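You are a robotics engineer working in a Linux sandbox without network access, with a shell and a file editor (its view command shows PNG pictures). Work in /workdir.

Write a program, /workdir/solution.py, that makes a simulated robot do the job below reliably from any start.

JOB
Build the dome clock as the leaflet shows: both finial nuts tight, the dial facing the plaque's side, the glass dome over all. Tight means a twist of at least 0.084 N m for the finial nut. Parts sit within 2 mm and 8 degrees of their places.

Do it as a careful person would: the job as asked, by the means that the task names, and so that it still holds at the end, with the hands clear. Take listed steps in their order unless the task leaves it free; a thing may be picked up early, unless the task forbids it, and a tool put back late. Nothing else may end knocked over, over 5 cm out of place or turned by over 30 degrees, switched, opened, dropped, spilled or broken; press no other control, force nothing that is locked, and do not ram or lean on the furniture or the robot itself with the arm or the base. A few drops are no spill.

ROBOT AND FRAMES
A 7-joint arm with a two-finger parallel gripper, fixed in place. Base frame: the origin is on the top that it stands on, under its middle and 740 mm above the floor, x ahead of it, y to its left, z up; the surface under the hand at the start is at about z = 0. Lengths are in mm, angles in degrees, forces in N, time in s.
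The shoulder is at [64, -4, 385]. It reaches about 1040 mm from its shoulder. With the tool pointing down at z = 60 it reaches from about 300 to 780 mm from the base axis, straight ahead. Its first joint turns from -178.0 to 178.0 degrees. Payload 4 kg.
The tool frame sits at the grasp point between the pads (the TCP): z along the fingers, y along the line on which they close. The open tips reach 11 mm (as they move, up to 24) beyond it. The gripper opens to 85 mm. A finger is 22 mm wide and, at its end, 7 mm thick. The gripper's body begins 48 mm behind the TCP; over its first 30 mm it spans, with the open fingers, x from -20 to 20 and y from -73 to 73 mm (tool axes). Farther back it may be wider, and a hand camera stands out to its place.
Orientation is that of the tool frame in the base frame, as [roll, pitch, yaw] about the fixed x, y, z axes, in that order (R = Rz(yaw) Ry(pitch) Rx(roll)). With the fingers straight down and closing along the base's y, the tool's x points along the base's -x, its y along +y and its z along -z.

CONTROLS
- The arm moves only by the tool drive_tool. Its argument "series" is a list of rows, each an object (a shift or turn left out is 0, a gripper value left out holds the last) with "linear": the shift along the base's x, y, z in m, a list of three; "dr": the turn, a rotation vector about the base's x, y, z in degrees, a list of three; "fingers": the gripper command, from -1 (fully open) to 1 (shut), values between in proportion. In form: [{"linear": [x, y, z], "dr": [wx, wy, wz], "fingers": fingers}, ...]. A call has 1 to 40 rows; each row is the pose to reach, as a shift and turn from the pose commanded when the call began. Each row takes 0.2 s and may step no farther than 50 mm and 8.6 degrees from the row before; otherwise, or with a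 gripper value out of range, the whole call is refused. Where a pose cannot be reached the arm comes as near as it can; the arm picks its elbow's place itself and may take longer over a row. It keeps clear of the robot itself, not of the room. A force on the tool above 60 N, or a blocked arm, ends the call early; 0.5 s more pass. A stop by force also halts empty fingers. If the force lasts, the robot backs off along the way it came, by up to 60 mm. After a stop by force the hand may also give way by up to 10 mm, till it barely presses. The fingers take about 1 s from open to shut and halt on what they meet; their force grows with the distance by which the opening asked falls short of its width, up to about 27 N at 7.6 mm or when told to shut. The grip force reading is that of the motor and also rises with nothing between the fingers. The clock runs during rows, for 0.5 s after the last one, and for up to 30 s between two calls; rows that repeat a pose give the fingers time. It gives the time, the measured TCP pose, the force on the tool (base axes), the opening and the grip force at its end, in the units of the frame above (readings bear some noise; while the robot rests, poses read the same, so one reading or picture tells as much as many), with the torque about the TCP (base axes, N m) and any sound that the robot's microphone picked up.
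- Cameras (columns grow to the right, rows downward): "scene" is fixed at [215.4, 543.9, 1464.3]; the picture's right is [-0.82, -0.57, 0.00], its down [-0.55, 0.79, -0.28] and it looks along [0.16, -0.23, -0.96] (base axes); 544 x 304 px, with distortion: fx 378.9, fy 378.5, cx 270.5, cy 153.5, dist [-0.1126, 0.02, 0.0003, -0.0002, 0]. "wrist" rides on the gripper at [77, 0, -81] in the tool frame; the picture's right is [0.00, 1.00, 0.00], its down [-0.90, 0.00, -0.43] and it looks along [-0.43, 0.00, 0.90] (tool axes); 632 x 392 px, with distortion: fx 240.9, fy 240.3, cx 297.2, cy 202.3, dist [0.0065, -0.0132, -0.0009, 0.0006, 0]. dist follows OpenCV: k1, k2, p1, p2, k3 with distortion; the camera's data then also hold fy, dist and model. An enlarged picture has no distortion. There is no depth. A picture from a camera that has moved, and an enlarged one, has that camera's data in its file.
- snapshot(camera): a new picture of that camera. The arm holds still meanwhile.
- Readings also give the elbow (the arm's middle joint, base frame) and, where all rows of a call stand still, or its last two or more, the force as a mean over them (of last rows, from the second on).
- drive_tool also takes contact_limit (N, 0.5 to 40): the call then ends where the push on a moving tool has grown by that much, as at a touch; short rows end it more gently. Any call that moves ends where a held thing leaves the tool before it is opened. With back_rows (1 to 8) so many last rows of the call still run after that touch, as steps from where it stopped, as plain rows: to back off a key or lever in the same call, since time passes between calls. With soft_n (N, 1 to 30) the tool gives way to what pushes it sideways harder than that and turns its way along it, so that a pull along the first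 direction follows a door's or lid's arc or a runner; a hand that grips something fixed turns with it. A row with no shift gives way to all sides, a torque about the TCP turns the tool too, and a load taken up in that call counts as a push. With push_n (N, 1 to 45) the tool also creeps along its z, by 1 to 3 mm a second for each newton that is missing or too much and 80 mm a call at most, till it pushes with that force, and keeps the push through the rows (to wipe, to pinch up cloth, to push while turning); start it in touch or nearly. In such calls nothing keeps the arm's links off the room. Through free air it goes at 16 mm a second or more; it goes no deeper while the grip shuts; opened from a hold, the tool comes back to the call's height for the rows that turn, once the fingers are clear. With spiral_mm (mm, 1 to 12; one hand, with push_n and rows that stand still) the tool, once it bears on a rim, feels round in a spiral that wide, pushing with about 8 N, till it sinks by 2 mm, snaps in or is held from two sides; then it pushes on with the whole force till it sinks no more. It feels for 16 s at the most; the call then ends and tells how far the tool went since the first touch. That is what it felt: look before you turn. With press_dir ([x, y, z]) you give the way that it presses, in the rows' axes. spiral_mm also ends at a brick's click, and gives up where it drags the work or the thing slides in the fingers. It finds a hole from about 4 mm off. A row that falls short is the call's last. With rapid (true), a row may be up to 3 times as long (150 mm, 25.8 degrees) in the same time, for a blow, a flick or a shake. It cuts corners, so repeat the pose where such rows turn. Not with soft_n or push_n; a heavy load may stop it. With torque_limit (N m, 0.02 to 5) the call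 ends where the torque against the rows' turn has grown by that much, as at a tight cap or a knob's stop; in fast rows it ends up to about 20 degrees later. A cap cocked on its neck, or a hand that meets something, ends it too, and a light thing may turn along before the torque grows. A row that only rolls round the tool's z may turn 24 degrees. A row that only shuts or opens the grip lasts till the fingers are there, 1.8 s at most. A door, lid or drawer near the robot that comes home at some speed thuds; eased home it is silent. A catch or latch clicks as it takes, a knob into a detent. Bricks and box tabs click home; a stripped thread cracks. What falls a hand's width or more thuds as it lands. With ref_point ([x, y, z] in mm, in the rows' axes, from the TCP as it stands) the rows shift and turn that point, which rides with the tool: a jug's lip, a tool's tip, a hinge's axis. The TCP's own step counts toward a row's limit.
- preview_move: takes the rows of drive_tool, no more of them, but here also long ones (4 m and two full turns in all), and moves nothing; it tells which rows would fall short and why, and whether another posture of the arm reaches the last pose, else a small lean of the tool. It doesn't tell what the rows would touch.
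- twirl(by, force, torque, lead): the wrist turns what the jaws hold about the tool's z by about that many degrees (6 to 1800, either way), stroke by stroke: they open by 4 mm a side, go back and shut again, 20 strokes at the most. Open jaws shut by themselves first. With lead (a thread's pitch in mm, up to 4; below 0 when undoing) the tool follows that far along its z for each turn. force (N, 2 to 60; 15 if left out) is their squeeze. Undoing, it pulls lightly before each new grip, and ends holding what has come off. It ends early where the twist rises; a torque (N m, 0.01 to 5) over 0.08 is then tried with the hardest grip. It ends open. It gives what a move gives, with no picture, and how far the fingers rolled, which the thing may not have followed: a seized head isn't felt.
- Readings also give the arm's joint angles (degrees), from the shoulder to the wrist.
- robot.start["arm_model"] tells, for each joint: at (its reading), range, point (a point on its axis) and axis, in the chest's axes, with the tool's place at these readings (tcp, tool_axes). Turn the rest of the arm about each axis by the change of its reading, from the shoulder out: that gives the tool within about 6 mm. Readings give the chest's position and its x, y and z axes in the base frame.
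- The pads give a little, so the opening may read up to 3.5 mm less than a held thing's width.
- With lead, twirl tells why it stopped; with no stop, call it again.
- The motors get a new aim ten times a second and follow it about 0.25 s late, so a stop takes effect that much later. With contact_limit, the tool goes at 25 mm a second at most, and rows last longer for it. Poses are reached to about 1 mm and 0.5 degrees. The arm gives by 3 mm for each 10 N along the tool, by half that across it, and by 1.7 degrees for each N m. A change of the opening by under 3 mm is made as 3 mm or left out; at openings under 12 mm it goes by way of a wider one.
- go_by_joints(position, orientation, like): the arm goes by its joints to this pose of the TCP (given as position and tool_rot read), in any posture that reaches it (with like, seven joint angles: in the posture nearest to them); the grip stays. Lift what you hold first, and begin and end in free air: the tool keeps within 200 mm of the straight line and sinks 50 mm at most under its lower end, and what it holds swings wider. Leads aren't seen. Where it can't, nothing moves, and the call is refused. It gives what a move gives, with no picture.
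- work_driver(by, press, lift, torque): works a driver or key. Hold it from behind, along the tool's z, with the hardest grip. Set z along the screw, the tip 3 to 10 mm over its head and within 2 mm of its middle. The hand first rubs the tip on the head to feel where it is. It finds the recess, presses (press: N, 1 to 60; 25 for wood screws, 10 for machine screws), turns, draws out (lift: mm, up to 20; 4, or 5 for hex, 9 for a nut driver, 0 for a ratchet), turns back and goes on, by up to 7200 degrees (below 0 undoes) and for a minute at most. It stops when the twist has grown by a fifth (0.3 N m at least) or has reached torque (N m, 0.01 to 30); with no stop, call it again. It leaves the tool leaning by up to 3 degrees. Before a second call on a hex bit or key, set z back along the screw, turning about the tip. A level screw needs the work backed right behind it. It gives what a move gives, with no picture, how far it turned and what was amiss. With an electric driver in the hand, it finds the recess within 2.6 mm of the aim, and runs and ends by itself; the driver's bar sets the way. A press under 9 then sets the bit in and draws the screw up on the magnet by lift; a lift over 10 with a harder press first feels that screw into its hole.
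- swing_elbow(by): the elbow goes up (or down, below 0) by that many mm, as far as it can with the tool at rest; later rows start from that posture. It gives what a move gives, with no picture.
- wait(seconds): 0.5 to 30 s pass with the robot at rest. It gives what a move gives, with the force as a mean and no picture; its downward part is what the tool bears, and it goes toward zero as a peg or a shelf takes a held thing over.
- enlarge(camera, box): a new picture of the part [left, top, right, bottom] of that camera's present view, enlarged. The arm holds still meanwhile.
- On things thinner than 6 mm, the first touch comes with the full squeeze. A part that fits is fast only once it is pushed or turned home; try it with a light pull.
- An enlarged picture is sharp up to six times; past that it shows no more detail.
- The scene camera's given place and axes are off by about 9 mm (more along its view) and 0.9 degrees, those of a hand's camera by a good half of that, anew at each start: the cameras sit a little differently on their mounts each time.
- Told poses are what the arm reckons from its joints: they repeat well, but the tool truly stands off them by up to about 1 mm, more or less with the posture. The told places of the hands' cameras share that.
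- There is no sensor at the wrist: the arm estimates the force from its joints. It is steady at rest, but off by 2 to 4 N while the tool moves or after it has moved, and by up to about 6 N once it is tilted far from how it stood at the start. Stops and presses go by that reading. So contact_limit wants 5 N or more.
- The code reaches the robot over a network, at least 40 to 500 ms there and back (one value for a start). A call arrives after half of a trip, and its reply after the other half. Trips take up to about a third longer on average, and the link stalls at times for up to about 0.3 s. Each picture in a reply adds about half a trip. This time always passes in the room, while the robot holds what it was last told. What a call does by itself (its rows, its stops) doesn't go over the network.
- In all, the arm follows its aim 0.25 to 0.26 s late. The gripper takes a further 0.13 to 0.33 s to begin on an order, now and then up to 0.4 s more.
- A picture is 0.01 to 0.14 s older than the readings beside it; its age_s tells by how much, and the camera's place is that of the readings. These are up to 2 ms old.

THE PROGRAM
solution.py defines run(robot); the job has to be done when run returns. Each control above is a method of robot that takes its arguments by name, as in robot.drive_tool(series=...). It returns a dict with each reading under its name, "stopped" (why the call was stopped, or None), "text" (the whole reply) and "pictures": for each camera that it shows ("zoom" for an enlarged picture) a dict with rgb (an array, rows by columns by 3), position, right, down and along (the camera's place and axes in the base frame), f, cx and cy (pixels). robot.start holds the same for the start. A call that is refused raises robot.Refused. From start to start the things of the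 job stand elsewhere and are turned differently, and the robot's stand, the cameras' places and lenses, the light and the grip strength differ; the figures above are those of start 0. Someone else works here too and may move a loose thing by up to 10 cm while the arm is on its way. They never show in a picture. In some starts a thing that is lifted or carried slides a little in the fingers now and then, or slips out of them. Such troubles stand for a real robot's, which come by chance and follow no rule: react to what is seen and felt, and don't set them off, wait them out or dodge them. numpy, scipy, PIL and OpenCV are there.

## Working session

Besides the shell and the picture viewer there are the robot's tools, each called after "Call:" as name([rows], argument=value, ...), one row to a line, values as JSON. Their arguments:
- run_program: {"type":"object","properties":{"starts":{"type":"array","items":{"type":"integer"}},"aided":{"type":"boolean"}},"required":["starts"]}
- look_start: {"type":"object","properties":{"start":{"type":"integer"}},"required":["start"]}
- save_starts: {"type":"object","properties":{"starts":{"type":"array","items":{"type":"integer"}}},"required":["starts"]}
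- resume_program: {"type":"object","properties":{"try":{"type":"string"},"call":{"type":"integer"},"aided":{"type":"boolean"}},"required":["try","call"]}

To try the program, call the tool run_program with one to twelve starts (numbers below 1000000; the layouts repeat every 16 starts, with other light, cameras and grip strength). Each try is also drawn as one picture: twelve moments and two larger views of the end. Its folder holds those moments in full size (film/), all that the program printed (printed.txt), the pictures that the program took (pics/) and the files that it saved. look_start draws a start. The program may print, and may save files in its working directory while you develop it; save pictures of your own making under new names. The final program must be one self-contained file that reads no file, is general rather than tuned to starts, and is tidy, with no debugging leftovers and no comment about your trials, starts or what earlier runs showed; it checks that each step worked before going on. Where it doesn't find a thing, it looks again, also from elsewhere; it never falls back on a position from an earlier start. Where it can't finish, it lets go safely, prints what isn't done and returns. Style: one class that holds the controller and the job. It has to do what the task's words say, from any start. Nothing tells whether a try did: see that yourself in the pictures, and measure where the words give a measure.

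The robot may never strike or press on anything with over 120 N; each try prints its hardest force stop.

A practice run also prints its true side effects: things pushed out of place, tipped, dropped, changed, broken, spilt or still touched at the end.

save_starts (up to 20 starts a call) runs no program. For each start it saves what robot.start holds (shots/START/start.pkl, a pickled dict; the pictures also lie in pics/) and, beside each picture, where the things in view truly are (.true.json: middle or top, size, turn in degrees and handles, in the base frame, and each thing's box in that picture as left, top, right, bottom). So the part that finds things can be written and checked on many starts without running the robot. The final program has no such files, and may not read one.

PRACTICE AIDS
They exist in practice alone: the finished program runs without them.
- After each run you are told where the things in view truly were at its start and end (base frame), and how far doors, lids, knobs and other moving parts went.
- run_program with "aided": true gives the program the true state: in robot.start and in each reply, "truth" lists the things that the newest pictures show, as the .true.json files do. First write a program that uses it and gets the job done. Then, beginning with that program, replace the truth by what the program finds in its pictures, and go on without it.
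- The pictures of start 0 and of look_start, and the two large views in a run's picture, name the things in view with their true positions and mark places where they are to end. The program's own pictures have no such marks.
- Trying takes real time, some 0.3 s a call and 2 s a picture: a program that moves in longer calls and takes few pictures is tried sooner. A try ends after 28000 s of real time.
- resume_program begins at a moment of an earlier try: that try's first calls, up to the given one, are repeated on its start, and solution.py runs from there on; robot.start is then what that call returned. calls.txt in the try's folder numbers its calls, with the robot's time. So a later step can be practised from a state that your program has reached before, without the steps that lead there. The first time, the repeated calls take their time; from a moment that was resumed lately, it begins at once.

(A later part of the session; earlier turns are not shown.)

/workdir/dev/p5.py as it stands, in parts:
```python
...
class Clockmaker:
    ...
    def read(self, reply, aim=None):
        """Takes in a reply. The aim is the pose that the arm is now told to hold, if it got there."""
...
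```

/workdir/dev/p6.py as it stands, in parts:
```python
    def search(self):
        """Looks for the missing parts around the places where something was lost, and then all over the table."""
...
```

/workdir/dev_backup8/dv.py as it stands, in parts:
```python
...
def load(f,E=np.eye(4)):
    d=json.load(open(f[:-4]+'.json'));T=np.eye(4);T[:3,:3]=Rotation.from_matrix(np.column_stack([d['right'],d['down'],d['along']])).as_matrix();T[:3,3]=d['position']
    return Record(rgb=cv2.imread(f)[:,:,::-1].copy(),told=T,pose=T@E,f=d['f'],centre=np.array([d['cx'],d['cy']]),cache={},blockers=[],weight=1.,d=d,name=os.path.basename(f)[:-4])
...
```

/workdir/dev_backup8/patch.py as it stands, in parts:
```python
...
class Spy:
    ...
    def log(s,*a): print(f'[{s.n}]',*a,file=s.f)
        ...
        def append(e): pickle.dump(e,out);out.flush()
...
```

```bash
cd /workdir; sed -n 1,135p dev/p2.py | cut -c1-200; ls runs/035_start206 | head -50; grep -E '^\[(1801|1802|1809|1810|1817|1818|1825|1826|1841|1842|1849|1850|1857|1858)\]' runs/035_start206/log.txt | cut -c1-220
```

```text
# ---------------------------------------------------------------------------------------- things

ROD, PIN_CIRCLE, PLATE_TOP, BOARD_TOP = 39.05, 22.0, 19.5, 9.0
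OVER, FACING = turn(X, 180), turn(X, 90)
SIDES = (1, -1)


class Kind:
    """A kind of thing. Its origin lies on its axis, where it sits on the part below it.

    period: the turn about its axis that leaves it unchanged; 0 if it is round.
    holds: where the pads take it, as (point, bearing of the closing axis, width, depths of the fingertips).
    rests: the attitudes in which to look for it, as (tilt, turn about its own axis).
    paint: for those of its solids that don't have its colour, how far they differ: 0 if uncertain, -1 if plainly.
    host, entry: the kind of part that guides it to its seat, and from how far above the seat.
    drops: from how high above its seat it may be let go.
    settles: the tilt from which it still comes to stand upright when it is let go.
    """

    def __init__(self, name, shape, period=0, holds=(), rests=((0, 0),), colour="brass", paint=(),
                 host=None, entry=0.0, drops=(0.7, 3), settles=5.0):
        self.name, self.shape, self.period, self.holds, self.rests = name, shape, period, holds, rests
        self.colour, self.paint = colour, dict(paint)
        self.host, self.entry, self.drops, self.settles = host, entry, drops, settles

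    def nearest(self, goal, T):
        """Of the poses that its symmetry makes equal to a goal, the one nearest to pose T."""
        spin = bearing((inverse(goal) @ swing(T[:3, 2], goal[:3, 2]) @ T)[:3, 0])
        return goal @ turn(Z, spin - wrap(spin, self.period) if self.period else spin)

    def variants(self, T):
        """Poses that its symmetry makes equal to pose T, among them those with a level y axis."""
        if not self.period:
            T = frame(Z if abs(T[2, 2]) < 0.999 else X, T[:3, 2], T[:3, 3])
        return [T @ turn(Z, spin) for spin in range(0, 360, self.period or 15)]


def tilts(*angles, spins=(0,)):
    return [(0, 0)] + [(tilt, spin) for tilt in angles for spin in spins]


def pin(radius, low, high, x=0.0, y=0.0, bevel=0.9):
    return lathe((radius, low), (radius, high - bevel), (radius - bevel, high), at=shift(x, y, 0), sides=20)


BASE = Kind("base", model(
    [lathe((64, 0), (64, 7), (58.1, 13.4), sides=72), lathe((49.3, 13.4), (49.3, 17.3), (47.75, PLATE_TOP), sides=72),
     pin(4, PLATE_TOP, 23.4), block(-17.1, 17.1, -65.7, -60, 0.6, 9)]
    + [pin(2.5, PLATE_TOP, 98.7, s * ROD, bevel=1.2) for s in SIDES]), 360)
CUP = Kind("guard cup", model(
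    [lathe((10, 0), (10, 5)), lathe((12, 5), (12, 11.6), (11, 12.8))],
    [bore(shift(0, 0, 12.8), 2.75, 1.3, 1), bore(OVER, 4.3, 0.8)]),
    holds=[(8.3 * Z, 90, 23.5, (4.5, 3, 2))], rests=tilts(25, 45, 68, 90, 115, 150, 180),
    host=BASE, entry=3.9, drops=[0.7], settles=35)
CARRIER = Kind("pendulum carrier", model(
    [lathe((1.7, 0), (2.5, 0.9), (2.5, 38)), lathe((7, 8), (7, 11.3), (5.5, 12.9)), pin(1.6, 51.8, 58, bevel=0.4),
     lathe((4.5, 37.8), (6.25, 39.3), (6.25, 50), (4.5, 51.8))]
    + [carry(turn(Z, a), solid) for a in (45, 135, 225, 315) for solid in (
        block(0, PIN_CIRCLE, -2.05, 2.05, 8.1, 10.4), pin(1.8, 10.6, 19.3, PIN_CIRCLE),
        lathe((4.95, 8), (4.95, 10.6), at=shift(PIN_CIRCLE, 0, 0), sides=24))]), 90,
    holds=[(44.5 * Z, spin, 12, (7, 4)) for spin in range(0, 90, 15)], rests=tilts(22, 45, 70, 90, 112, spins=(0, 45)),
    host=CUP, entry=8.0, settles=25)
BALL = Kind("pendulum ball", model(
    [lathe(*[(8.5 * np.sin(t), 7.5 - 8.5 * np.cos(t)) for t in np.linspace(0.49, 3.07, 18)])], [bore(OVER, 2.1, 0.8)]),
    holds=[(7.5 * Z, 90, 16, (4.5, 3, 2))], host=CARRIER, entry=8.7, drops=(2.5, 4), settles=10)
PLINTH = Kind("column plinth", model(
    [lathe((7.25, 0), (8.8, 1.7), (8.8, 8.3), (7.25, 10))], [bore(shift(0, 0, 10), 2.8, 0.9), bore(OVER, 2.8, 0.9)]),
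    holds=[(5 * Z, 90, 16.5, (3.3, 2, 1))], rests=tilts(25, 46, 68, 90),
    host=BASE, entry=79.2, drops=(0.7, 3, 6, 9), settles=35)
COLUMN = Kind("fluted column", model(
    [lathe((5.87, 0), (5.87, 55.9)), lathe((6.25, 2.8), (6.25, 53.1))], [bore(shift(0, 0, 55.9), 2.8), bore(OVER, 2.8)]),
    holds=[(45 * Z, 90, 12, (10, 3.5, 2))], rests=tilts(15, 30, 45, 60, 75, 90), colour="ivory",
    host=BASE, entry=69.2, drops=(0.7, 3, 6, 9))
PLATFORM = Kind("platform", model(
    [prism([(s * (ROD + 8.05 * np.cos(t)), 8.05 * np.sin(t)) for s in SIDES for t in np.linspace(-1.31, 1.31, 11)]
           + [(s * 19.2, k * 13.05) for s in SIDES for k in SIDES], 0, 4)] + [pin(2, 4, 11.8, s * 12) for s in SIDES],
    [bore(shift(s * ROD, 0, 2) @ T @ shift(0, 0, 2), 2.75) for s in SIDES for T in (np.eye(4), OVER)]), 180,
    holds=[(2 * Z, 90, 26, (5, 0.5))], rests=tilts(15, spins=(0, 90)) + [(90, 90), (150, 90)],
    host=BASE, entry=13.2, drops=(0.7, 3, 6, 9), settles=60)
NUT = Kind("finial nut", model(
    [lathe((6.4, 0), (7.15, 0.8), (7.15, 10.3), (6.4, 11.1)), lathe((3, 11.1), (3, 13.3)),
     lathe((3.4, 13.3), (5, 14.2), (4.5, 17.2), (0.3, 25.3))], [bore(OVER, 2.75, 0.9)]),
    holds=[(5.5 * Z, 90, 13.5, (3.8, 2.5, 1.5))], rests=tilts(65, 90, 115), host=PLATFORM, entry=9.2, settles=25)
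MOVEMENT = Kind("movement", model(
    [block(-22, 22, -12, 12, 0, 50), lathe((26, 13.5), (26, 16.3), at=shift(0, 0, 28.2) @ FACING, sides=48)],
    [bore(shift(s * 10, 0, 50), 1.95) for s in SIDES] + [bore(shift(s * 12, 0, 0) @ OVER, 2.25) for s in SIDES]
    + [window(shift(s * 22, 0, 26) @ turn(Y, s * 90), 16, 10.4) for s in SIDES]
    + [bore(shift(0, -16.3, 28.2) @ FACING, 24.6, owner=1)]), 360,
    holds=[(46 * Z, side, 44, (13, 8, 4)) for side in (0, 180)]
    + [(30 * Z - 2.15 * Y, side, 28.3, (7, 1)) for side in (90, 270)],
    rests=tilts(22, 68, 88, 110, spins=(0, 90, 180, 270)) + [(180, 0)], paint={1: -0.3},
    host=PLATFORM, entry=7.8, settles=15)
CREST = Kind("crest", model(
    [prism([(s * x, z) for s in SIDES for x, z in ((17, 0), (17, 4.8), (6.3, 12.5))], -2.05, 2.05, FACING),
     lathe((6.5, -1.98), (6.5, 1.98), at=shift(0, 0, 13) @ FACING)]
    + [lathe((5.05, -1.98), (5.05, 1.98), at=shift(s * 14, 0, 5) @ FACING) for s in SIDES]
    + [lathe((0.9, -6), (1.65, -5.2), (1.65, 0), at=shift(s * 10, 0, 0), sides=16) for s in SIDES],
    [bore(shift(x, 0, z) @ turn(X, s * 90) @ shift(0, 0, 2.1), r) for s in SIDES
     for x, z, r in ((0, 13, 3), (14, 5, 2), (-14, 5, 2))]), 180,
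    holds=[(11 * Z, 90, 4, (5,)), (5 * Z, 0, 38, (3.5, 0.5))],
    rests=[(90, 90), (70, 90), (110, 90), (125, 0), (145, 0), (165, 0)],
    host=MOVEMENT, entry=6.0, drops=(0.7, 3, 3.9, 4.6), settles=0)
DOME = Kind("glass dome", model(
    [lathe((5.7, 154), (5.7, 163.5)), lathe((9.6, 163.5), (10.9, 164.8), (10.9, 174.4), (8, 177.8))],
    glass=[lathe((51, 2.7), *[(51 * np.cos(t), 107 + 49 * np.sin(t)) for t in np.linspace(0, 1.45, 9)], sides=48),
           lathe((53.4, 0), (53.4, 2.7), sides=48)], grain=5),
    holds=[(169.5 * Z, 90, 21.5, (7,))], host=BASE, entry=146.0)
LEFT_BOARD = Kind("pendulum board", model(
    [block(-94.5, 94.5, -114.5, 114.5, 0, BOARD_TOP), pin(8, 9, 21, 47, -14.5), pin(3.7, 9, 12, 64.8, -84.5)]
    + [solid for x in (-69.3, -19.3) for solid in [pin(2.3, 9, 16, x, 26)] + [
        part for y in (-34.5, -84.5) for part in (pin(4.5, 9, 15, x, y), pin(1.7, 15, 22, x, y))]], grain=3.5), 360)
RIGHT_BOARD = Kind("movement board", model(
    [block(-74.5, 74.5, -114.5, 114.5, 0, BOARD_TOP)] + [pin(2.2, 9, 16, x, -89) for x in (-45.5, 4.5)]
    + [block(x - 3, x + 3, -38, -22, 9, 19) for x in (-27, 25)] + [pin(4, 9, 20, x, 29.7) for x in (33.3, 53.3)],
    grain=3.5), 360)
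LEAFLET = Kind("leaflet", model(
    [prism([(0, 0), (0, 3.3), (151, 266), (193, 0)], -212, 212, frame(Y, X))], grain=7), 360)
STAND = Kind("stand", model(
    [lathe((111, 0), (111, 70)), block(-95, 122, -134, 217, 66, 101), lathe((36, 100), (36, 700), at=shift(-50, 165, 0)),
     lathe((46, 100), (46, 440), at=shift(60, 0, 0))], grain=6))
HOLDERS = [(LEFT_BOARD, COLUMN, shift(-45.7, 85.5, 9)), (LEFT_BOARD, COLUMN, shift(29.3, 85.5, 9)),
           (RIGHT_BOARD, PLATFORM, shift(-0.9, -29.8, 19)), (RIGHT_BOARD, CREST, shift(43.3, 29.7, 20.1))]
PEDESTAL = np.array([47, -14.5, 21 - BOARD_TOP])  # the widest post of the pendulum board, and its height
BOARDS = (LEFT_BOARD, RIGHT_BOARD)
STEPS = ([(CUP, shift(0, 0, 19.5)), (CARRIER, shift(0, 0, 24.7))]
         + [(BALL, turn(Z, a) @ shift(PIN_CIRCLE, 0, 35.3)) for a in (45, 225, 135, 315)]
         + [(part, shift(s * ROD, 0, z)) for part, z in ((PLINTH, 19.5), (COLUMN, 29.5)) for s in SIDES]
         + [(PLATFORM, shift(0, 0, 85.5))] + [(NUT, shift(s * ROD, 0, 89.5)) for s in SIDES]
         + [(MOVEMENT, shift(0, 0, 89.5)), (CREST, shift(0, 0, 139.5)), (DOME, shift(0, 0, 13.7))])


# --------------------------------------------------------------------------------- hand and arm

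SHOULDER = np.array([60.0, 0.0, 384.8])
calls.txt
film
film.png
fits.pkl
log.txt
pics
printed.txt
solution.py
state_1043.pkl
state_1065.pkl
state_1117.pkl
state_1135.pkl
state_1157.pkl
state_1191.pkl
state_1206.pkl
state_1223.pkl
state_1272.pkl
state_1287.pkl
state_1297.pkl
state_1335.pkl
state_1380.pkl
state_1397.pkl
state_1410.pkl
state_1424.pkl
state_1446.pkl
state_1461.pkl
state_1477.pkl
state_1482.pkl
state_1527.pkl
state_1562.pkl
state_1571.pkl
state_1606.pkl
state_1622.pkl
state_1625.pkl
state_1665.pkl
state_1701.pkl
state_1712.pkl
state_1747.pkl
state_1762.pkl
state_1778.pkl
state_1793.pkl
state_1860.pkl
state_1885.pkl
state_1908.pkl
state_198.pkl
state_214.pkl
state_230.pkl
state_247.pkl
state_265.pkl
state_280.pkl
[1801]  . drive 4  [566.3, 97.6, 175.1] [179.3, 1.4, -163.3] F [0.8, 0.8, 0.0] g 4.1 q [28, 44, 30, 92, -28, 50, -151] t 3607.8
[1802]  . drive 11 {'contact_limit': 6} [566.4, 97.4, 174.4] [179.3, 1.4, -163.3] F [0.9, 0.9, 1.1] g 4.1 q [28, 44, 30, 92, -28, 50, -151] t 3609.8 STOP stopped in row 7: the force on the tool changed by as much as was 
[1802]    TEXT clock: 3609.8 | position: [566.4, 97.4, 174.4] | tool_rot: [179.3, 1.4, -163.3] | contact_force: [0.9, 0.9, 1.1] | wrist_torque: [-0.09, -0.02, -0.08] | finger_gap: 4.1 | gripper_force: 18.1 | joint angles
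[1809]  . drive 4  [565.5, 96.2, 175.1] [179.5, 2.1, -162.8] F [0.2, 0.1, 1.0] g 4.1 q [28, 43, 30, 94, -28, 48, -150] t 3614.6
[1810]  . drive 11 {'contact_limit': 10} [565.5, 96.1, 174.1] [179.5, 2.0, -162.8] F [-0.4, -0.5, 1.5] g 4.1 q [28, 44, 30, 94, -28, 49, -150] t 3617.2 STOP stopped in row 10: the force on the tool changed by as much as 
[1810]    TEXT clock: 3617.2 | position: [565.5, 96.1, 174.1] | tool_rot: [179.5, 2.0, -162.8] | contact_force: [-0.4, -0.5, 1.5] | wrist_torque: [0.01, -0.1, -0.01] | finger_gap: 4.1 | gripper_force: 18.2 | joint angles
[1817]  . drive 4  [566.4, 96.7, 175.1] [179.4, 1.7, -163.8] F [0.7, -0.6, -0.4] g 4.1 q [28, 44, 30, 93, -28, 50, -151] t 3622.1
[1818]  . drive 11 {'contact_limit': 10} [567.4, 96.7, 174.5] [179.4, 1.7, -163.8] F [0.8, -0.7, 0.5] g 4.1 q [28, 44, 30, 92, -28, 50, -151] t 3624.7 STOP stopped in row 10: the force on the tool changed by as much as w
[1818]    TEXT clock: 3624.7 | position: [567.4, 96.7, 174.5] | tool_rot: [179.4, 1.7, -163.8] | contact_force: [0.8, -0.7, 0.5] | wrist_torque: [0.08, 0.14, -0.04] | finger_gap: 4.1 | gripper_force: 18.1 | joint angles:
[1825]  . drive 4  [566.7, 96.8, 175.2] [179.3, 1.2, -163.8] F [0.2, 0.6, -0.1] g 4.1 q [28, 44, 30, 92, -28, 50, -151] t 3629.4
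[1826]  . drive 11 {'contact_limit': 10} [566.9, 96.6, 174.3] [179.3, 1.3, -163.8] F [-0.9, 1.0, 9.1] g 4.1 q [28, 44, 30, 92, -28, 50, -151] t 3632.2
[1841]  . drive 4  [567.7, 97.3, 175.5] [179.4, 0.9, -164.3] F [1.1, 0.1, -1.5] g 4.1 q [29, 44, 31, 92, -28, 51, -152] t 3644.5
[1842]  . drive 11 {'contact_limit': 10} [567.2, 97.2, 174.3] [179.3, 1.0, -164.3] F [0.2, -0.6, 7.8] g 4.1 q [29, 44, 30, 92, -28, 51, -152] t 3647.2
[1849]  . drive 4  [567.4, 97.4, 175.5] [179.4, 0.9, -164.3] F [0.5, 0.3, -0.8] g 4.1 q [29, 44, 31, 92, -28, 51, -152] t 3652.3
[1850]  . drive 11 {'contact_limit': 10} [567.7, 97.2, 174.2] [179.4, 0.9, -164.3] F [0.0, 0.5, 0.6] g 4.1 q [29, 45, 31, 92, -28, 51, -152] t 3654.9 STOP stopped in row 11: the force on the tool changed by as much as wa
[1850]    TEXT clock: 3654.9 | position: [567.7, 97.2, 174.2] | tool_rot: [179.4, 0.9, -164.3] | contact_force: [0.0, 0.5, 0.6] | mean force: [-2.76, 1.29, 9.49] | wrist_torque: [-0.06, -0.07, 0.05] | finger_gap: 4.1 | g
[1857]  . drive 4  [566.5, 97.1, 175.6] [179.4, 0.9, -164.3] F [-0.3, 0.7, -0.1] g 4.1 q [29, 44, 31, 92, -28, 51, -152] t 3659.9
[1858]  . drive 11 {'contact_limit': 10} [566.8, 97.1, 174.4] [179.3, 0.9, -164.3] F [0.0, 0.3, 0.6] g 4.1 q [29, 44, 31, 92, -29, 51, -151] t 3662.6 STOP stopped in row 11: the force on the tool changed by as much as wa
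[1858]    TEXT clock: 3662.6 | position: [566.8, 97.1, 174.4] | tool_rot: [179.3, 0.9, -164.3] | contact_force: [0.0, 0.3, 0.6] | mean force: [-2.63, -0.84, 9.47] | wrist_torque: [0.02, -0.08, -0.01] | finger_gap: 4.1 | 
```

```bash
cd /workdir; cat > dev/t89.py <<'P'
import glob,re,sys
for d in sorted(glob.glob('/workdir/runs/0[23]*_start*')):
    try: L=open(d+'/log.txt').read().split('\n')
    except: continue
    idx=[i for i,l in enumerate(L) if '== insert crest' in l]
    for i in idx:
        out=[];last=None
        for l in L[i+1:]:
            if '==' in l or '!!' in l:
                if '== engage' in l: continue
                out.append(l.split('] ',1)[1][:30]);break
            m=re.search(r'drive (\d+) (\{.*?\})? ?\[([-\d., ]+)\] \[([-\d., ]+)\] F \[([-\d., ]+)\] g ([\d.]+)',l)
            if not m: continue
            p=[float(x) for x in m[3].split(',')];r=[float(x) for x in m[4].split(',')]
            if m[2] and 'contact' in m[2] and last:
                if not out: out.append(f"xy {p[0]:.0f},{p[1]:.0f} r {r[0]:.0f},{r[1]:.0f},{r[2]:.0f} g{m[6]}")
                out.append(f"{last[2]:.1f}>{p[2]-last[2]:.1f}{'S' if 'STOP' in l else ''}")
            last=p
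        print(d.split('/')[-1],' '.join(out))
P
python3 dev/t89.py | tail -75 | cut -c1-210
```

```text
021_start0 xy 484,108 r 180,-4,45 g37.8 171.5>-5.7 165.8>-1.2 == fetch glass dome cpu 20
026_start100 !! TROUBLE in insert the crest
026_start101 xy 464,123 r 180,-0,47 g4.0 178.7>-4.2 174.5>-2.7 == assemble glass dome cpu 344
026_start105 xy 467,193 r -179,1,43 g4.0 178.7>-5.8 172.9>-0.9 == assemble glass dome cpu 349
027_start112 xy 485,111 r 179,4,-44 g4.0 178.6>-5.6 173.0>-1.4 == assemble glass dome cpu 296
027_start115 xy 510,156 r -180,-1,45 g4.1 178.0>-6.1 171.9>-0.8 == assemble glass dome cpu 301
027_start119 xy 479,153 r -180,18,47 g4.0 177.3>-3.8 173.5>-1.1 == assemble glass dome cpu 221
027_start120 xy 367,57 r 180,-1,135 g4.1 179.2>-6.4 172.8>-1.1 == assemble glass dome cpu 304
027_start122 xy 485,269 r 180,1,180 g4.0 177.3>-6.3 171.0>-0.9 == assemble glass dome cpu 242
027_start125 xy 469,215 r 180,0,176 g3.9 177.5>-6.1 171.4>-0.6 == assemble glass dome cpu 227
027_start127 xy 456,38 r 180,-0,48 g4.1 178.2>-4.4 173.8>0.0 == assemble glass dome cpu 240
030_start145 xy 344,344 r 180,24,33 g38.1 169.6>-3.4 166.2>-2.1 == assemble glass dome cpu 564
030_start148 xy 532,76 r -180,-0,-139 g4.0 177.8>-5.9 171.9>-1.2 == assemble glass dome cpu 383
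030_start149 xy 464,123 r -180,0,47 g3.8 177.6>-6.3 171.3>-1.0 == assemble glass dome cpu 463
030_start156 xy 262,409 r -180,0,-172 g4.0 176.4>-5.2 171.2>-1.1 == assemble glass dome cpu 461
031_start160 xy 486,110 r 180,4,-45 g4.0 177.5>-5.4 172.1>-1.3 == assemble glass dome cpu 205
031_start162 xy 306,368 r 180,-0,-166 g3.8 179.4>-4.3 179.5>-2.3 180.7>-3.8 180.9>-3.8 181.5>-4.3 181.9>-4.7 !! TROUBLE in insert the crest
031_start162 xy 306,367 r -180,0,14 g3.8 178.9>-5.6 173.3>-1.3 == assemble glass dome cpu 175
031_start163 xy 510,153 r -180,-1,44 g3.9 177.7>-3.2 178.0>-3.6 178.0>-4.4 177.6>-2.2 177.9>-1.5 177.4>-1.1S !! TROUBLE in insert the crest
031_start163 xy 510,154 r 179,1,-136 g3.9 179.0>-5.8 173.2>-1.2 == assemble glass dome cpu 179
031_start164 xy 528,80 r 180,-1,42 g4.1 177.8>-3.7 178.0>-4.1 177.9>-3.3 178.7>-4.7 174.0>-0.2 == assemble glass dome cpu 196
031_start165 xy 465,123 r 179,-1,47 g3.9 178.5>-3.9 178.5>-3.7 178.5>-2.8S 178.7>-5.9 172.8>-1.6 == assemble glass dome cpu 222
031_start166 xy 570,99 r 179,1,-135 g3.9 177.5>-5.5 172.0>-0.9 == assemble glass dome cpu 208
031_start167 xy 475,152 r 180,-4,-134 g4.1 177.4>-5.4 172.0>-2.1 == assemble glass dome cpu 177
031_start168 xy 368,58 r -180,0,133 g3.8 178.1>-5.9 172.2>-0.9 == assemble glass dome cpu 210
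031_start169 xy 468,194 r 180,-0,-137 g3.9 177.3>-2.6S 177.7>-5.8 171.9>-1.2 == assemble glass dome cpu 241
031_start170 xy 487,269 r -180,0,179 g4.1 177.6>-5.8 171.8>-1.1 == assemble glass dome cpu 178
031_start173 xy 468,213 r 180,0,177 g4.0 177.6>-5.7 171.9>-1.2 == assemble glass dome cpu 177
035_start195 xy 512,155 r -180,0,45 g4.0 178.1>-3.6S 178.1>-5.8 172.3>-1.0 == assemble glass dome cpu 179
035_start196 xy 530,75 r 180,-0,42 g4.1 177.3>-5.5 171.8>-1.0 == assemble glass dome cpu 212
035_start197 xy 464,122 r 180,0,46 g4.0 178.1>-5.3 172.8>-1.6 == assemble glass dome cpu 310
035_start198 xy 567,99 r 180,0,45 g3.9 177.6>-5.7 171.9>-1.4 == assemble glass dome cpu 180
035_start199 xy 479,152 r -180,16,46 g4.0 176.9>-4.5 172.4>-0.8 == assemble glass dome cpu 232
035_start200 xy 370,57 r -180,-0,134 g4.0 177.7>-5.8 171.9>-1.1 == assemble glass dome cpu 256
035_start201 xy 465,193 r 180,0,42 g3.9 178.5>-5.8 172.7>-1.0 == assemble glass dome cpu 231
035_start202 xy 487,270 r 180,1,-1 g4.0 178.0>-5.5 172.5>-1.0 == assemble glass dome cpu 240
035_start203 xy 510,145 r -180,0,60 g4.1 177.3>-5.8 171.5>-0.9 == assemble glass dome cpu 192
035_start204 xy 260,412 r 180,1,12 g3.8 177.9>-6.4 171.5>-0.5 == assemble glass dome cpu 236
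035_start205 xy 466,214 r 180,1,179 g4.1 177.7>-2.0S 178.3>-2.5 176.2>-3.9 176.0>-3.8 176.5>-0.2S 174.3>-2.3 175.7>-3.7 176.0>0.2S !! TROUBLE in insert the crest
035_start205 xy 468,228 r -180,42,88 g37.7 166.7>-1.4 166.8>-2.6 164.2>-0.2 == assemble glass dome cpu 234
035_start206 xy 566,97 r 179,1,-163 g4.1 175.1>-0.7S 175.1>-1.0S 175.1>-0.6S 175.2>-0.9 175.2>-1.0S 175.5>-1.2 175.5>-1.3S 175.6>-1.2S !! TROUBLE in insert the crest
```

```bash
cd /workdir; cat > dev/t90.py <<'P'
exec(open('/workdir/dev/sv.py').read())
import re
np.set_printoptions(precision=2,suppress=True,linewidth=200)
for d in sorted(glob.glob('/workdir/runs/035_start*')):
    L=open(d+'/log.txt').read()
    n=int(re.search(r'\[(\d+)\] == insert crest',L)[1])
    s=pickle.load(open(f'{d}/state_{n}.pkl','rb'))
    T={k:T for k,T,_,_ in s['things']}
    E=s['correction']
    print(d[-3:],'base z',T['base'][2,3].round(2),'mov',T['movement'][2,3].round(2),'boards',T['pendulum board'][2,3].round(2),'hold',s['grip']['hold'][:3,3],'corr',s['mount'][:3,:3]@E[:3,3],Rotation.from_matrix(E[:3,:3]).as_rotvec(degrees=True))
P
python3 dev/t90.py; grep -n "def calibrate" -A48 dev/p4.py dev/p3.py | cut -d- -f3- | cut -c1-170
```

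```text
195 base z 0.76 mov 90.56 boards 0.02 hold [-0.58  0.4  30.08] corr [-1.54 -2.05 -0.89] [ 0.2   0.35 -0.45]
196 base z 0.27 mov 89.53 boards 0.03 hold [ 0.18  0.14 30.29] corr [ 4.1   3.62 -7.76] [ 0.03 -0.48  0.49]
197 base z 0.34 mov 89.83 boards 0.02 hold [-0.18  0.3  30.37] corr [-0.73 -1.6  -2.52] [-0.14  0.32  0.19]
198 base z 0.09 mov 89.59 boards 0.01 hold [ 0.19  0.25 30.38] corr [-3.66  3.62 -1.61] [-0.35  0.05  0.13]
199 base z 0.45 mov 89.4 boards 0.01 hold [ 2.78  0.36 29.72] corr [-5.21  0.2   7.45] [-0.41 -0.57  0.05]
200 base z 0.54 mov 89.7 boards 0.01 hold [-0.57  0.42 30.09] corr [-3.85  0.38  4.04] [-0.05 -0.47  0.21]
201 base z 0.42 mov 90.01 boards 0.03 hold [ 0.4   0.42 30.59] corr [ 0.25 -0.03  7.5 ] [0.25 0.29 0.34]
202 base z 0.66 mov 89.78 boards 0.02 hold [-0.12  0.39 30.76] corr [-4.5  -0.35  2.83] [-0.1  -0.42  0.18]
203 base z 0.6 mov 89.92 boards 0.02 hold [-0.23  0.31 29.81] corr [-0.97 -3.53  3.55] [0.08 0.49 0.31]
204 base z 0.24 mov 89.64 boards 0.02 hold [ 0.17  0.4  30.44] corr [-1.69  1.35 -8.07] [ 0.15  0.04 -0.33]
205 base z 0.47 mov 89.92 boards 0.07 hold [ 0.58  0.12 30.67] corr [-2.95  2.92  8.62] [0.13 0.47 0.66]
206 base z -1.36 mov 87.62 boards -0.0 hold [ 0.5   0.43 29.78] corr [-0.47  1.26 -3.57] [-0.44  0.36 -0.85]
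dev/p4.py:119:def calibrate(views):
    """Finds how the hand camera really sits, from the grain of the table and the boards seen from several places.

    Returns the correction of the camera's told pose and the places at which the table was recognised.
    """
    poses, sights, other_poses, other_sights = landmarks(views)

    def gaps(error, height):
        correction = shift(error[:3]) @ turn(error[3:])
        return on_level(poses @ correction, sights, height) - on_level(other_poses @ correction, other_sights, height)

    def settle(error, widths, heights):
        for width in widths:
            misses = np.linalg.norm([gaps(error, height) for height in heights], axis=2)
            height, weight = np.take(heights, misses.argmin(axis=0)), 1 / (1 + (misses.min(axis=0) / width) ** 2)
            miss, *others = ((gaps(error + e, height) * weight[:, None]).ravel() for e in 0.01 * np.eye(7, 6, -1))
            error = error - np.linalg.lstsq(np.transpose(others - miss) / 0.01, miss)[0]
        return np.sum(weight ** 2), error

    rough = settle(np.zeros(6), np.geomspace(12, 0.8, 12), [0.0])[1]
    up = np.r_[poses[0, 2, :3], 0, 0, 0]
    error = max((settle(rough + up * rise, np.geomspace(1.5, 0.5, 8), [0.0, BOARD_TOP]) for rise in (0, 4.5, 9)),
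                key=lambda result: result[0])[1]
    correction = shift(error[:3]) @ turn(error[3:])
    return correction, on_level(poses @ correction, sights)[np.linalg.norm(gaps(error, 0.0), axis=1) < 0.6]


def best_views(views, place, others=(), most=7):
    """The sharpest views that show a place, each from another side."""
    chosen = []
    for view in sorted(views, key=lambda view: project(view, place)[1] / view.f):
        eye = view.pose[:3, 3]
        if (inside(view, project(view, place)[0], 8) and all(angle(eye - place, v.pose[:3, 3] - place) > 6 for v in chosen)
                and not any(hidden(place[None], eye, shape, T)[0] for shape, T, _ in view.blockers + list(others))):
            chosen.append(view)
    return chosen[:most]


def patches(scores, points, distance, band, headings, reach=230):
    """The likeliest poses, best first, of a patch in a map. distance tells how far outside of it a point lies."""
    step = np.linalg.norm(points[0, 1] - points[0, 0])
    along = bearing(points[0, 1] - points[0, 0])
    reach = reach // step * step
    matches = []
    for yaw in headings:
        around = grid(-reach, reach + 1, -reach, reach + 1, step, at=turn(Z, -yaw))
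        outside = distance(around[..., 0], around[..., 1])
        stencil = np.select([outside < -band, outside < 0, outside < band], [0.1, 1, -1]).astype(np.float32)
        matches.append(cv2.filter2D(scores, -1, stencil, borderType=cv2.BORDER_CONSTANT))
```

```bash
cd /workdir; cat dev/patch.py; cat dev/p3.py
```

```text
import pickle,time,sys,traceback
np.set_printoptions(suppress=True,precision=2,linewidth=170)
ALL=[BASE,CUP,CARRIER,BALL,PLINTH,COLUMN,PLATFORM,NUT,MOVEMENT,CREST,DOME,LEFT_BOARD,RIGHT_BOARD,LEAFLET,STAND];KN={k.name:k for k in ALL}
class Spy:
    def __init__(s,robot): s.r=robot;s.n=0;s.start=robot.start;s.Refused=robot.Refused;s.truth={};s.f=open('log.txt','w',buffering=1);s.last=None;s.known={}
    def log(s,*a): print(f'[{s.n}]',*a,file=s.f)
    def __getattr__(s,name):
        def call(**k):
            s.n+=1
            try: r=getattr(s.r,name)(**k)
            except s.Refused as e: s.log(name,'REFUSED',e,np.round(k.get('like',0)),np.round(k.get('position',0)),'from',s.c.joints.round());raise
            if 'truth' in r:
                s.truth=r['truth']
                for t in s.truth:
                    old=s.known.setdefault(t['name'],[]);p=np.array(t['centre'],float)
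                    if not any(np.linalg.norm(p-o)<10 for o in old) and not(s.c.held and np.linalg.norm(p-s.c.held.pose[:3,3])<330 and s.c.held.kind.name.split()[-1] in t['name']):
                        if s.n>60: s.log('  NEWPOS',t['name'],p,'tilt',t['tilt'],'nearest old',min([int(np.linalg.norm(p-o)) for o in old],default=-1),'tool',s.c.tool[:3,3].round())
                        old.append(p)
            if 'position' in r:
                s.last=r;extra={a:b for a,b in k.items() if a not in('series','position','orientation','like')}
                s.log(' .',name[:5],len(k.get('series',[])),extra or '',r['position'],r['tool_rot'],'F',r['contact_force'],'g',r['finger_gap'],'q',[round(x) for x in r['joint angles']],'t',r['clock'],*(['STOP',r['stopped']] if r['stopped'] else []),*[f'{a}={r[a]}' for a in r if 'sound' in a or 'heard' in a])
                if name not in('drive_tool','go_by_joints') or r['stopped']: s.log('   TEXT',r['text'][:700].replace('\n',' | '))
            return r
        return call
def state(c):
    return dict(things=[(t.kind.name,t.pose.copy(),t.seat,t.staged) for t in c.things],held=c.things.index(c.held) if c.held in c.things else None,grip=c.grip and dict(vars(c.grip)),
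        tool=c.tool,gap=c.gap,**{a:getattr(c,a,None) for a in('correction','mat','wood','table','mount','wall','aim','floor','lost','joints')})
def instrument(c,spy):
    G=globals();out=open('fits.pkl','wb')
    class LOG:
        def append(e): pickle.dump(e,out);out.flush()
    pic=c.picture
    def picture(*a,**k):
        v=pic(*a,**k);v.name=spy.n;v.tool=c.tool;v.gap=c.gap
        if c.held: spy.log('  off aim',(c.tool-c.aim)[:3,3],twist(c.aim,c.tool))
        return v
    c.picture=picture
    PNG=set()
    def pv(v):
        png=None if v.name in PNG else cv2.imencode('.png',v.rgb)[1];PNG.add(v.name)
        return dict(png=png,name=v.name,pose=v.pose,told=v.told,f=v.f,centre=v.centre,tool=v.tool,gap=v.gap)
    f0=G['fit'];f1=G['recognise'];f2=G['find_hole']
    def fit(shape,T,views,*a,**k):
        r=f0(shape,T,views,*a,**k);who=sys._getframe(1).f_code.co_name
        if who=='settle' and sys._getframe(2).f_code.co_name=='refit':
            fr=sys._getframe(2);who='refit' if T is fr.f_locals['thing'].pose else 'rival'
            if who=='rival' and r[1]>.3: spy.log('    rival',r[0][:3,3]-fr.f_locals['thing'].pose[:3,3],f'share {r[1]:.2f} len {r[2]:.0f}')
        if who in('refit','settle'):
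            kind=[x for x in ALL if x.shape is shape][0];d=r[0][:3,3]-T[:3,3];w=twist(T,r[0])
            if who=='settle': d=d@c.tool[:3,:3];w=w@c.tool[:3,:3]
            if who=='settle' and sys._getframe(2).f_code.co_name!='sight_held': return r
            spy.log('  fit',who,kind.name,[v.name for v in views],'d',d,'w',w,f'share {r[1]:.2f} len {r[2]:.0f}')
            s=state(c);LOG.append(dict(n=spy.n,who=who,kind=kind.name,prior=T,pose=r[0],share=r[1],views=[pv(v) for v in views],state=s,truth=spy.truth))
        return r
    def recognise(guesses,hints,views,*a):
        r=f1(guesses,hints,views,*a);L=sys._getframe(1).f_locals;kinds=L.get('kinds') or list(dict.fromkeys(c.missing()))
        spots=L.get('spots') or [L['spot']+Z*h for h in {float(c.support(L['spot'],12*s)) for s in SIDES}]
        spy.log('  recognise',[v.name for v in views],r and f'{r.kind.name} {carry(r.pose,r.kind.shape.middle)} tilt {angle(r.pose[:3,2],Z):.0f} share {r.share:.2f}')
        s=state(c);LOG.append(dict(n=spy.n,who='recognise',kinds=[k.name for k in kinds],spots=spots,kind=r and r.kind.name,pose=r and r.pose,views=[pv(v) for v in views],state=s,truth=spy.truth))
        return r
    def find_hole(ball,views,others):
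        r=f2(ball,views,others);tr=[t['tilt'] for t in spy.truth if 'ball' in t['name'] and np.linalg.norm(t['centre']-ball[:3,3])<14]
        spy.log('  hole',f'tilt {angle(r[0],-Z):.0f} az {bearing(r[0]):.0f} score {r[1]:.1f} truth',tr)
        s=state(c);LOG.append(dict(n=spy.n,who='hole',kind=BALL.name,pose=ball,views=[pv(v) for v in views],state=s,truth=spy.truth))
        return r
    G.update(fit=fit,recognise=recognise,find_hole=find_hole)
    def wrapm(name,show):
        m=getattr(c,name)
        def w(*a,**k):
            if name in('assemble','insert','tighten','set_down','search','examine_ball'): pickle.dump(dict(state(c),lenses=c.lenses),open(f'state_{spy.n}.pkl','wb'))
            spy.log('==',name,show(*a),f'cpu {time.process_time():.0f}')
            try: return m(*a,**k)
            except Trouble as e: spy.log('!! TROUBLE in',name,e);raise
        setattr(c,name,w)
    def way(w): T=w.tool;return f"c{w.cost:.0f} pitch{w.grip.pitch} hold{w.grip.hold[:3,3]} gap{w.gap} lean{np.degrees(np.arcsin(T[2,0])):.0f}/{np.degrees(np.arcsin(T[2,1])):.0f}"
    wrapm('assemble',lambda k,s:k.name);wrapm('pick',lambda t,w:f'{t.kind.name} {t.pose[:3,3]} tilt {angle(t.pose[:3,2],Z):.0f} '+way(w));wrapm('insert',lambda s:c.held.kind.name)
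    for n in('set_down','tighten','recover','survey','take_stock','square_carrier','search','examine_ball','find_clock','make_room','scan_clock','find_dome_again','work_free'): wrapm(n,lambda *a:'')
    m1=c.detour;m2=c.follow;m3=c.sight_fingers;m4=c.stranded
    def detour(*a): r=m1(*a);spy.log('  DETOUR',r and len(r),len(a[0]),len(a[1]));return r
    def follow(*a):
        r=m2(*a)
        if not r: spy.log('  SETBACK')
        return r
    def sight_fingers(v): a=c.correction;m3(v);spy.log('  FINGERS',(c.mount@c.correction-c.mount@a)[:3,3])
    def stranded(k,s):
        r=m4(k,s)
        if r: spy.log('  STRANDED',k.name)
        return r
    c.detour,c.follow,c.sight_fingers,c.stranded=detour,follow,sight_fingers,stranded
    m0=c.confirm
    def confirm(t,seat):
        try: m0(t,seat)
        finally: g=t.kind.nearest(c.goal(t.kind,seat),t.pose);spy.log('  SEATED',t.kind.name,t.seat is not None,carry(t.pose,t.kind.shape.middle)-carry(g,t.kind.shape.middle),twist(g,t.pose))
    c.confirm=confirm
    return LOG
def run(robot):
    spy=Spy(robot)
    if RESUME:
        s=pickle.load(open(RESUME,'rb'));spy.start=dict(robot.start,pictures=s['lenses']);spy.n=int(RESUME.split('_')[-1][:-4])
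    c=spy.c=Clockmaker(spy)
    if RESUME:
        for a in('correction','mat','wood','table','mount','wall','aim'): setattr(c,a,s[a])
        c.wood=tuple(c.wood);c.things=[];c.lost=s.get('lost') or []
        for n,T,seat,st in s['things']: t=Thing(KN[n],T);t.seat=seat;t.staged=st;c.things.append(t)
        if s['held'] is not None: c.held=c.things[s['held']];c.grip=Record(**s['grip'])
    LOG=instrument(c,spy)
    try: main(c)
    except SystemExit: pass
    except Exception: traceback.print_exc(file=sys.stdout)
    for t in spy.truth: spy.log('END',t['name'],t['centre'],t['yaw'],t['tilt'])
    import resource;print('MB',resource.getrusage(0).ru_maxrss//1024,'calls',spy.n,'cpu',round(time.process_time()))
def main(c):
    if not RESUME: return c.build()
    steps=STEPS[len(c.clock())-1:]
    if c.held or c.lost: c.attempt(c.recover)
    while steps and c.attempt(c.assemble,*steps[0]): steps.pop(0)
    c.attempt(c.retire);print('left',len(steps))

# --------------------------------------------------------------------------------------- vision

def project(view, points):
    """The pixels and depths at which a view shows points."""
    local = (np.asarray(points, float) - view.pose[:3, 3]) @ view.pose[:3, :3]
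    depth = np.maximum(local[..., 2], 1e-3)
    return local[..., :2] * (view.f / depth)[..., None] + view.centre, depth


def rays(view, pixels):
    flat = (np.asarray(pixels, float) - view.centre) / view.f
    return np.concatenate([flat, np.ones(flat.shape[:-1] + (1,))], axis=-1) @ view.pose[:3, :3].T


def inside(view, pixels, border=2):
    size = np.array(view.rgb.shape[1::-1])
    return np.all((pixels >= border) & (pixels < size - 1 - border), axis=-1)


def sample(image, pixels):
    """An image's values at an array of pixels with two leading axes."""
    return cv2.remap(image, pixels.astype(np.float32), None, cv2.INTER_LINEAR, borderMode=cv2.BORDER_REPLICATE)


@lru_cache(18)
def blurred(view, blur):
    mix = np.array([[0.2, 0.25, 0.15], [0.0, 0.9, -0.9], [0.7, -0.7, 0.0]], np.float32)
    return cv2.GaussianBlur(cv2.transform(view.rgb.astype(np.float32), mix), (0, 0), max(blur, 0.7))


def channels(view, blur):
    """Brightness and two colour differences of a view, smoothed by about so many pixels."""
    return blurred(view, round(2 * max(blur, 0.5) ** 0.5) ** 2 / 4)


def outline(shape, T, view, blockers=(), count=200):
    """Points on those edges of a model that a view can show, with the edges' directions, in the model's frame."""
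    eye = carry(inverse(T), view.pose[:3, 3])
    sight = eye - shape.a
    sight /= np.linalg.norm(sight, axis=1, keepdims=True)
    left, right = np.sum(sight * shape.left, axis=1), np.sum(sight * shape.right, axis=1)
    shown = np.nonzero((left * right < 0) | (shape.sharp & (np.minimum(left, right) > 0.05)))[0]
    span = shape.b[shown] - shape.a[shown]
    length = np.linalg.norm(np.cross(span, sight[shown]), axis=1) + 1e-9
    total = np.cumsum(length)
    spacing = total[-1] / count / 12
    marks = (np.arange(12 * count) + 0.5) * spacing
    edge = np.searchsorted(total, marks)
    points = shape.b[shown[edge]] - span[edge] * ((total[edge] - marks) / length[edge])[:, None]
    framed = np.nonzero(inside(view, project(view, carry(T, points))[0], 4))[0]
    stride = max(1, round(len(framed) / count))
    points, edge = points[framed[::stride]], edge[framed[::stride]]
    keep = ~hidden(points, eye, shape, margin=-0.04, owner=shape.owner[shown[edge]])
    world = carry(T, points)
    for other, at, margin in list(blockers) + view.blockers:
        if keep.any():
            keep[keep] = ~hidden(world[keep], view.pose[:3, 3], other, at, margin)
    along = span[edge][keep]
    return points[keep], along / np.linalg.norm(along, axis=1, keepdims=True), stride * spacing


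def edge_geometry(view, T, points, along):
    """Pixels, depths and the unit normals in the picture of edge points."""
    pixels, depth = project(view, carry(T, points))
    tangent = project(view, carry(T, points + 0.05 * along))[0] - pixels
    tangent /= np.linalg.norm(tangent, axis=1, keepdims=True) + 1e-12
    return pixels, depth, tangent[:, ::-1] * [1, -1]


def find_edges(view, pixels, normal, reach):
    """For each pixel the offset along its normal, within about reach pixels, to the likeliest edge, and its strength."""
    step = max(0.7, reach / 5)
    image = channels(view, 0.8 * step)
    offsets = np.arange(-11, 12) * step
    line = pixels[:, None] + normal[:, None] * offsets[:, None]
    tangent = (normal[:, ::-1] * [1, -1] * 1.6 * step)[:, None]
    profile = sum(sample(image, line + k * tangent) for k in (-1, 0, 1)) / 3
    slope = np.linalg.norm(profile[:, 2:] - profile[:, :-2], axis=2) / (profile[:, 1:-1, 0] + 25)
    centre, before, after = slope[:, 1:-1], slope[:, :-2], slope[:, 2:]
    offsets = offsets[2:-2]
    strength = centre ** 2 / (centre ** 2 + 0.07 ** 2) * ((centre >= before) & (centre > after))
    best = np.argmax(strength * np.sqrt(np.sqrt(centre)) * np.exp(-0.5 * (offsets / reach) ** 2), axis=1)
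    rows = np.arange(len(best))
    a, b, c = before[rows, best], centre[rows, best], after[rows, best]
    fraction = np.clip(0.5 * (c - a) / np.maximum(2 * b - a - c, 1e-6), -0.5, 0.5)
    return offsets[best] + fraction * step, strength[rows, best]


def fit(shape, T, views, others=(), reaches=(1.2, 0.7, 0.35, 0.2), slack=(20, 20, 20, 60, 60, 60),
        prior=None, count=200, axes=np.eye(3)):
    """Moves a model until its edges lie on the edges in the views, each of which may be a little out of place.

    slack is how far the pose may plausibly differ from the prior, along and about the three given axes.
    Returns the pose, the share of the model's edges that the views confirm, and the length confirmed.
    """
    prior = T if prior is None else prior
    both = np.kron(np.eye(2), axes)
    stiffness = both / np.square(np.asarray(slack, float)) @ both.T
    firmness = np.eye(3) / (0.25 if len(views) > 1 else 0.001) ** 2
    offsets = np.zeros((len(views), 3))
    for reach in reaches:
        edges = []
        for view, offset in zip(views, offsets):
            points, along, spacing = outline(shape, T, view, others, count)
            if len(points) >= 6:
                pixels, depth, normal = edge_geometry(view, shift(offset) @ T, points, along)
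                grain = depth.mean() / view.f
                away, strength = find_edges(view, pixels, normal, max(reach / grain, 1.0))
                edges.append(Record(view=view, offset=offset, points=points, targets=pixels + normal * away[:, None],
                                    normal=normal, strength=strength, grain=grain, spacing=spacing))
        if not edges:
            return T, 0.0, 0.0
        for narrowing in (1.0, 0.7, 0.5, 0.4):
            middle = carry(T, shape.middle)
            hessian = stiffness.copy()
            gradient = stiffness @ np.r_[carry(prior, shape.middle) - middle, twist(T, prior)]
            for e in edges:
                world = carry(T, e.points)
                pixels, depth = project(e.view, world + e.offset)
                miss = np.sum((e.targets - pixels) * e.normal, axis=1) * depth / e.view.f
                slant = np.sum(e.normal * (pixels - e.view.centre), axis=1) / e.view.f
                push = np.column_stack([e.normal, -slant]) @ e.view.pose[:3, :3].T
                jacobian = np.hstack([push, np.radians(np.cross(world - middle, push))])
                width = max(reach * narrowing, 0.5 * e.grain)
                weight = e.strength / (1 + (miss / width) ** 2) ** 2 * 40 / count / (0.08 + 0.3 * e.grain) ** 2
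                e.hessian = jacobian.T @ (jacobian * weight[:, None])
                e.gradient = jacobian.T @ ((miss + push @ e.offset) * weight)
                e.give = np.linalg.inv(e.hessian[:3, :3] + firmness)
                e.hits = np.sum(e.strength * np.exp(-0.5 * (miss / (0.07 + 0.5 * e.grain)) ** 2))
                hessian += e.hessian - e.hessian[:, :3] @ e.give @ e.hessian[:3]
                gradient += e.gradient - e.hessian[:, :3] @ e.give @ e.gradient[:3]
            step = np.linalg.solve(hessian, gradient)
            T = shift(middle + step[:3]) @ turn(step[3:]) @ shift(-middle) @ T
            for e in edges:
                e.offset[:] = e.give @ (e.gradient - e.hessian @ step)[:3]
    share = sum(e.hits for e in edges) / sum(len(e.points) for e in edges)
    return T, share, sum(e.hits * e.spacing for e in edges) / len(views)
```

```bash
cd /workdir; for d in runs/035_start*; do echo $d $(grep FINGERS $d/log.txt); done; grep -n "TIPS" dev/p2.py; grep -E "SEATED|TROUBLE" runs/035_start206/log.txt | cut -c1-130 | head -40; grep "fit refit base" runs/035_start206/log.txt | head -12
```

```text
runs/035_start195 [65] FINGERS [0.05 0. 0.09]
runs/035_start196 [65] FINGERS [0.22 0. 0.22]
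runs/035_start197 [65] FINGERS [0.21 0. 0.21]
runs/035_start198 [65] FINGERS [0.12 0. 0.56]
runs/035_start199 [64] FINGERS [0.07 0. 0.06]
runs/035_start200 [63] FINGERS [ 0.16 -0. 0.16]
runs/035_start201 [67] FINGERS [-0.06 0. -0.15]
runs/035_start202 [65] FINGERS [ 0.02 -0. 0.19]
runs/035_start203 [67] FINGERS [0.04 0. 0.18]
runs/035_start204 [65] FINGERS [ 0.1 0. -0.14]
runs/035_start205 [68] FINGERS [-0.05 -0. 0.91]
runs/035_start206 [65] FINGERS [0.01 0. 1.91]
164:TIPS = model([prism([(s * x, z) for s in SIDES for x, z in ((10.9, -26.4), (10.9, 7.4), (8.4, 10.9))], k * a, k * b, FACING)
[230]   SEATED guard cup True [-0.28 -0.34 -0.09] [ 0.38  0.09 -0.  ]
[265]   SEATED pendulum carrier True [-0.43  0.18  0.9 ] [0.05 0.04 0.66]
[377]   SEATED pendulum ball True [-0.49  0.   -0.9 ] [-0.13  0.17  0.  ]
[477]   SEATED pendulum ball True [-0.35 -0.04 -0.83] [0.01 0.12 0.  ]
[578]   SEATED pendulum ball True [ 0.23  0.1  -0.65] [-0.06  0.13  0.  ]
[665] !! TROUBLE in insert the pendulum ball slipped out of the fingers
[665] !! TROUBLE in assemble the pendulum ball slipped out of the fingers
[1135]   SEATED pendulum ball True [-0.23 -0.28 -0.82] [ 0.12  0.04 -0.  ]
[1206]   SEATED column plinth True [ 0.04 -0.11  0.09] [ 0.35 -0.76 -0.  ]
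[1223] !! TROUBLE in pick the fingers missed the column plinth
[1223] !! TROUBLE in assemble the fingers missed the column plinth
[1287]   SEATED column plinth True [-0.18 -0.64  0.25] [-0.13  0.54 -0.  ]
[1297] !! TROUBLE in pick the fluted column is no longer where it was
[1297] !! TROUBLE in assemble the fluted column is no longer where it was
[1335] !! TROUBLE in pick the fluted column is no longer where it was
[1335] !! TROUBLE in assemble the fluted column is no longer where it was
[1397]   SEATED fluted column True [ 0.21  0.02 -1.39] [-0.28 -0.22  0.  ]
[1424]   SEATED fluted column True [-0.1  -0.23 -1.  ] [-0.6  -0.84  0.  ]
[1461]   SEATED platform True [-0.12  0.   -0.71] [ 0.31 -0.27  0.2 ]
[1481] !! TROUBLE in set_down the finial nut slipped out of the fingers
[1481] !! TROUBLE in assemble the finial nut slipped out of the fingers
[1606]   SEATED finial nut True [ 0.14  0.13 -0.56] [0.66 0.09 0.  ]
[1625] !! TROUBLE in set_down the finial nut slipped out of the fingers
[1625] !! TROUBLE in assemble the finial nut slipped out of the fingers
[1747]   SEATED finial nut True [ 0.19  0.21 -1.01] [0.7  0.26 0.  ]
[1778]   SEATED movement True [-0.    0.4  -0.35] [ 0.46  0.29 -0.01]
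[1859] !! TROUBLE in insert the crest does not go on
[1859] !! TROUBLE in assemble the crest does not go on
[1908] !! TROUBLE in make_room the hand cannot get at the crest
[1908] !! TROUBLE in assemble the hand cannot get at the crest
[1908] !! TROUBLE in make_room the hand cannot get at the crest
[1908] !! TROUBLE in assemble the hand cannot get at the crest
[1908] !! TROUBLE in make_room the hand cannot get at the crest
[1908] !! TROUBLE in assemble the hand cannot get at the crest
[1908] !! TROUBLE in make_room the hand cannot get at the crest
[1908] !! TROUBLE in assemble the hand cannot get at the crest
[1908] !! TROUBLE in make_room the hand cannot get at the crest
[1908] !! TROUBLE in assemble the hand cannot get at the crest
[1908] !! TROUBLE in make_room the hand cannot get at the crest
[1908] !! TROUBLE in assemble the hand cannot get at the crest
[217]   fit refit base [217] d [-0.33  0.11 -0.93] w [-0.03  0.    0.02] share 0.66 len 954
[221]   fit refit base [221] d [-0.05  0.06 -0.68] w [0.   0.04 0.3 ] share 0.69 len 796
[221]   fit refit base [220] d [-0.04 -0.12 -0.06] w [-0.01  0.   -0.  ] share 0.61 len 21
[224]   fit refit base [224] d [-0.02  0.21  0.04] w [-0.    0.04 -0.3 ] share 0.67 len 761
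[224]   fit refit base [223] d [-0.09 -0.05  0.  ] w [-0.    0.   -0.01] share 0.80 len 19
[229]   fit refit base [229] d [0.15 0.11 0.22] w [-0.    0.04  0.19] share 0.67 len 786
[251]   fit refit base [251] d [ 0.24  0.19 -0.23] w [-0.01 -0.01  0.11] share 0.63 len 874
[255]   fit refit base [255] d [-0.25  0.12 -0.03] w [ 0.    0.   -0.08] share 0.57 len 698
[258]   fit refit base [258] d [ 0.07  0.37 -0.03] w [ 0.01  0.   -0.21] share 0.57 len 679
[264]   fit refit base [264] d [-0.06 -0.24 -0.19] w [-0.02 -0.01 -0.21] share 0.57 len 726
[363]   fit refit base [363] d [-0.21 -0.11  0.21] w [ 0.   -0.03  0.19] share 0.58 len 821
[367]   fit refit base [367] d [0.31 0.08 0.03] w [-0.01 -0.02 -0.25] share 0.57 len 632
```

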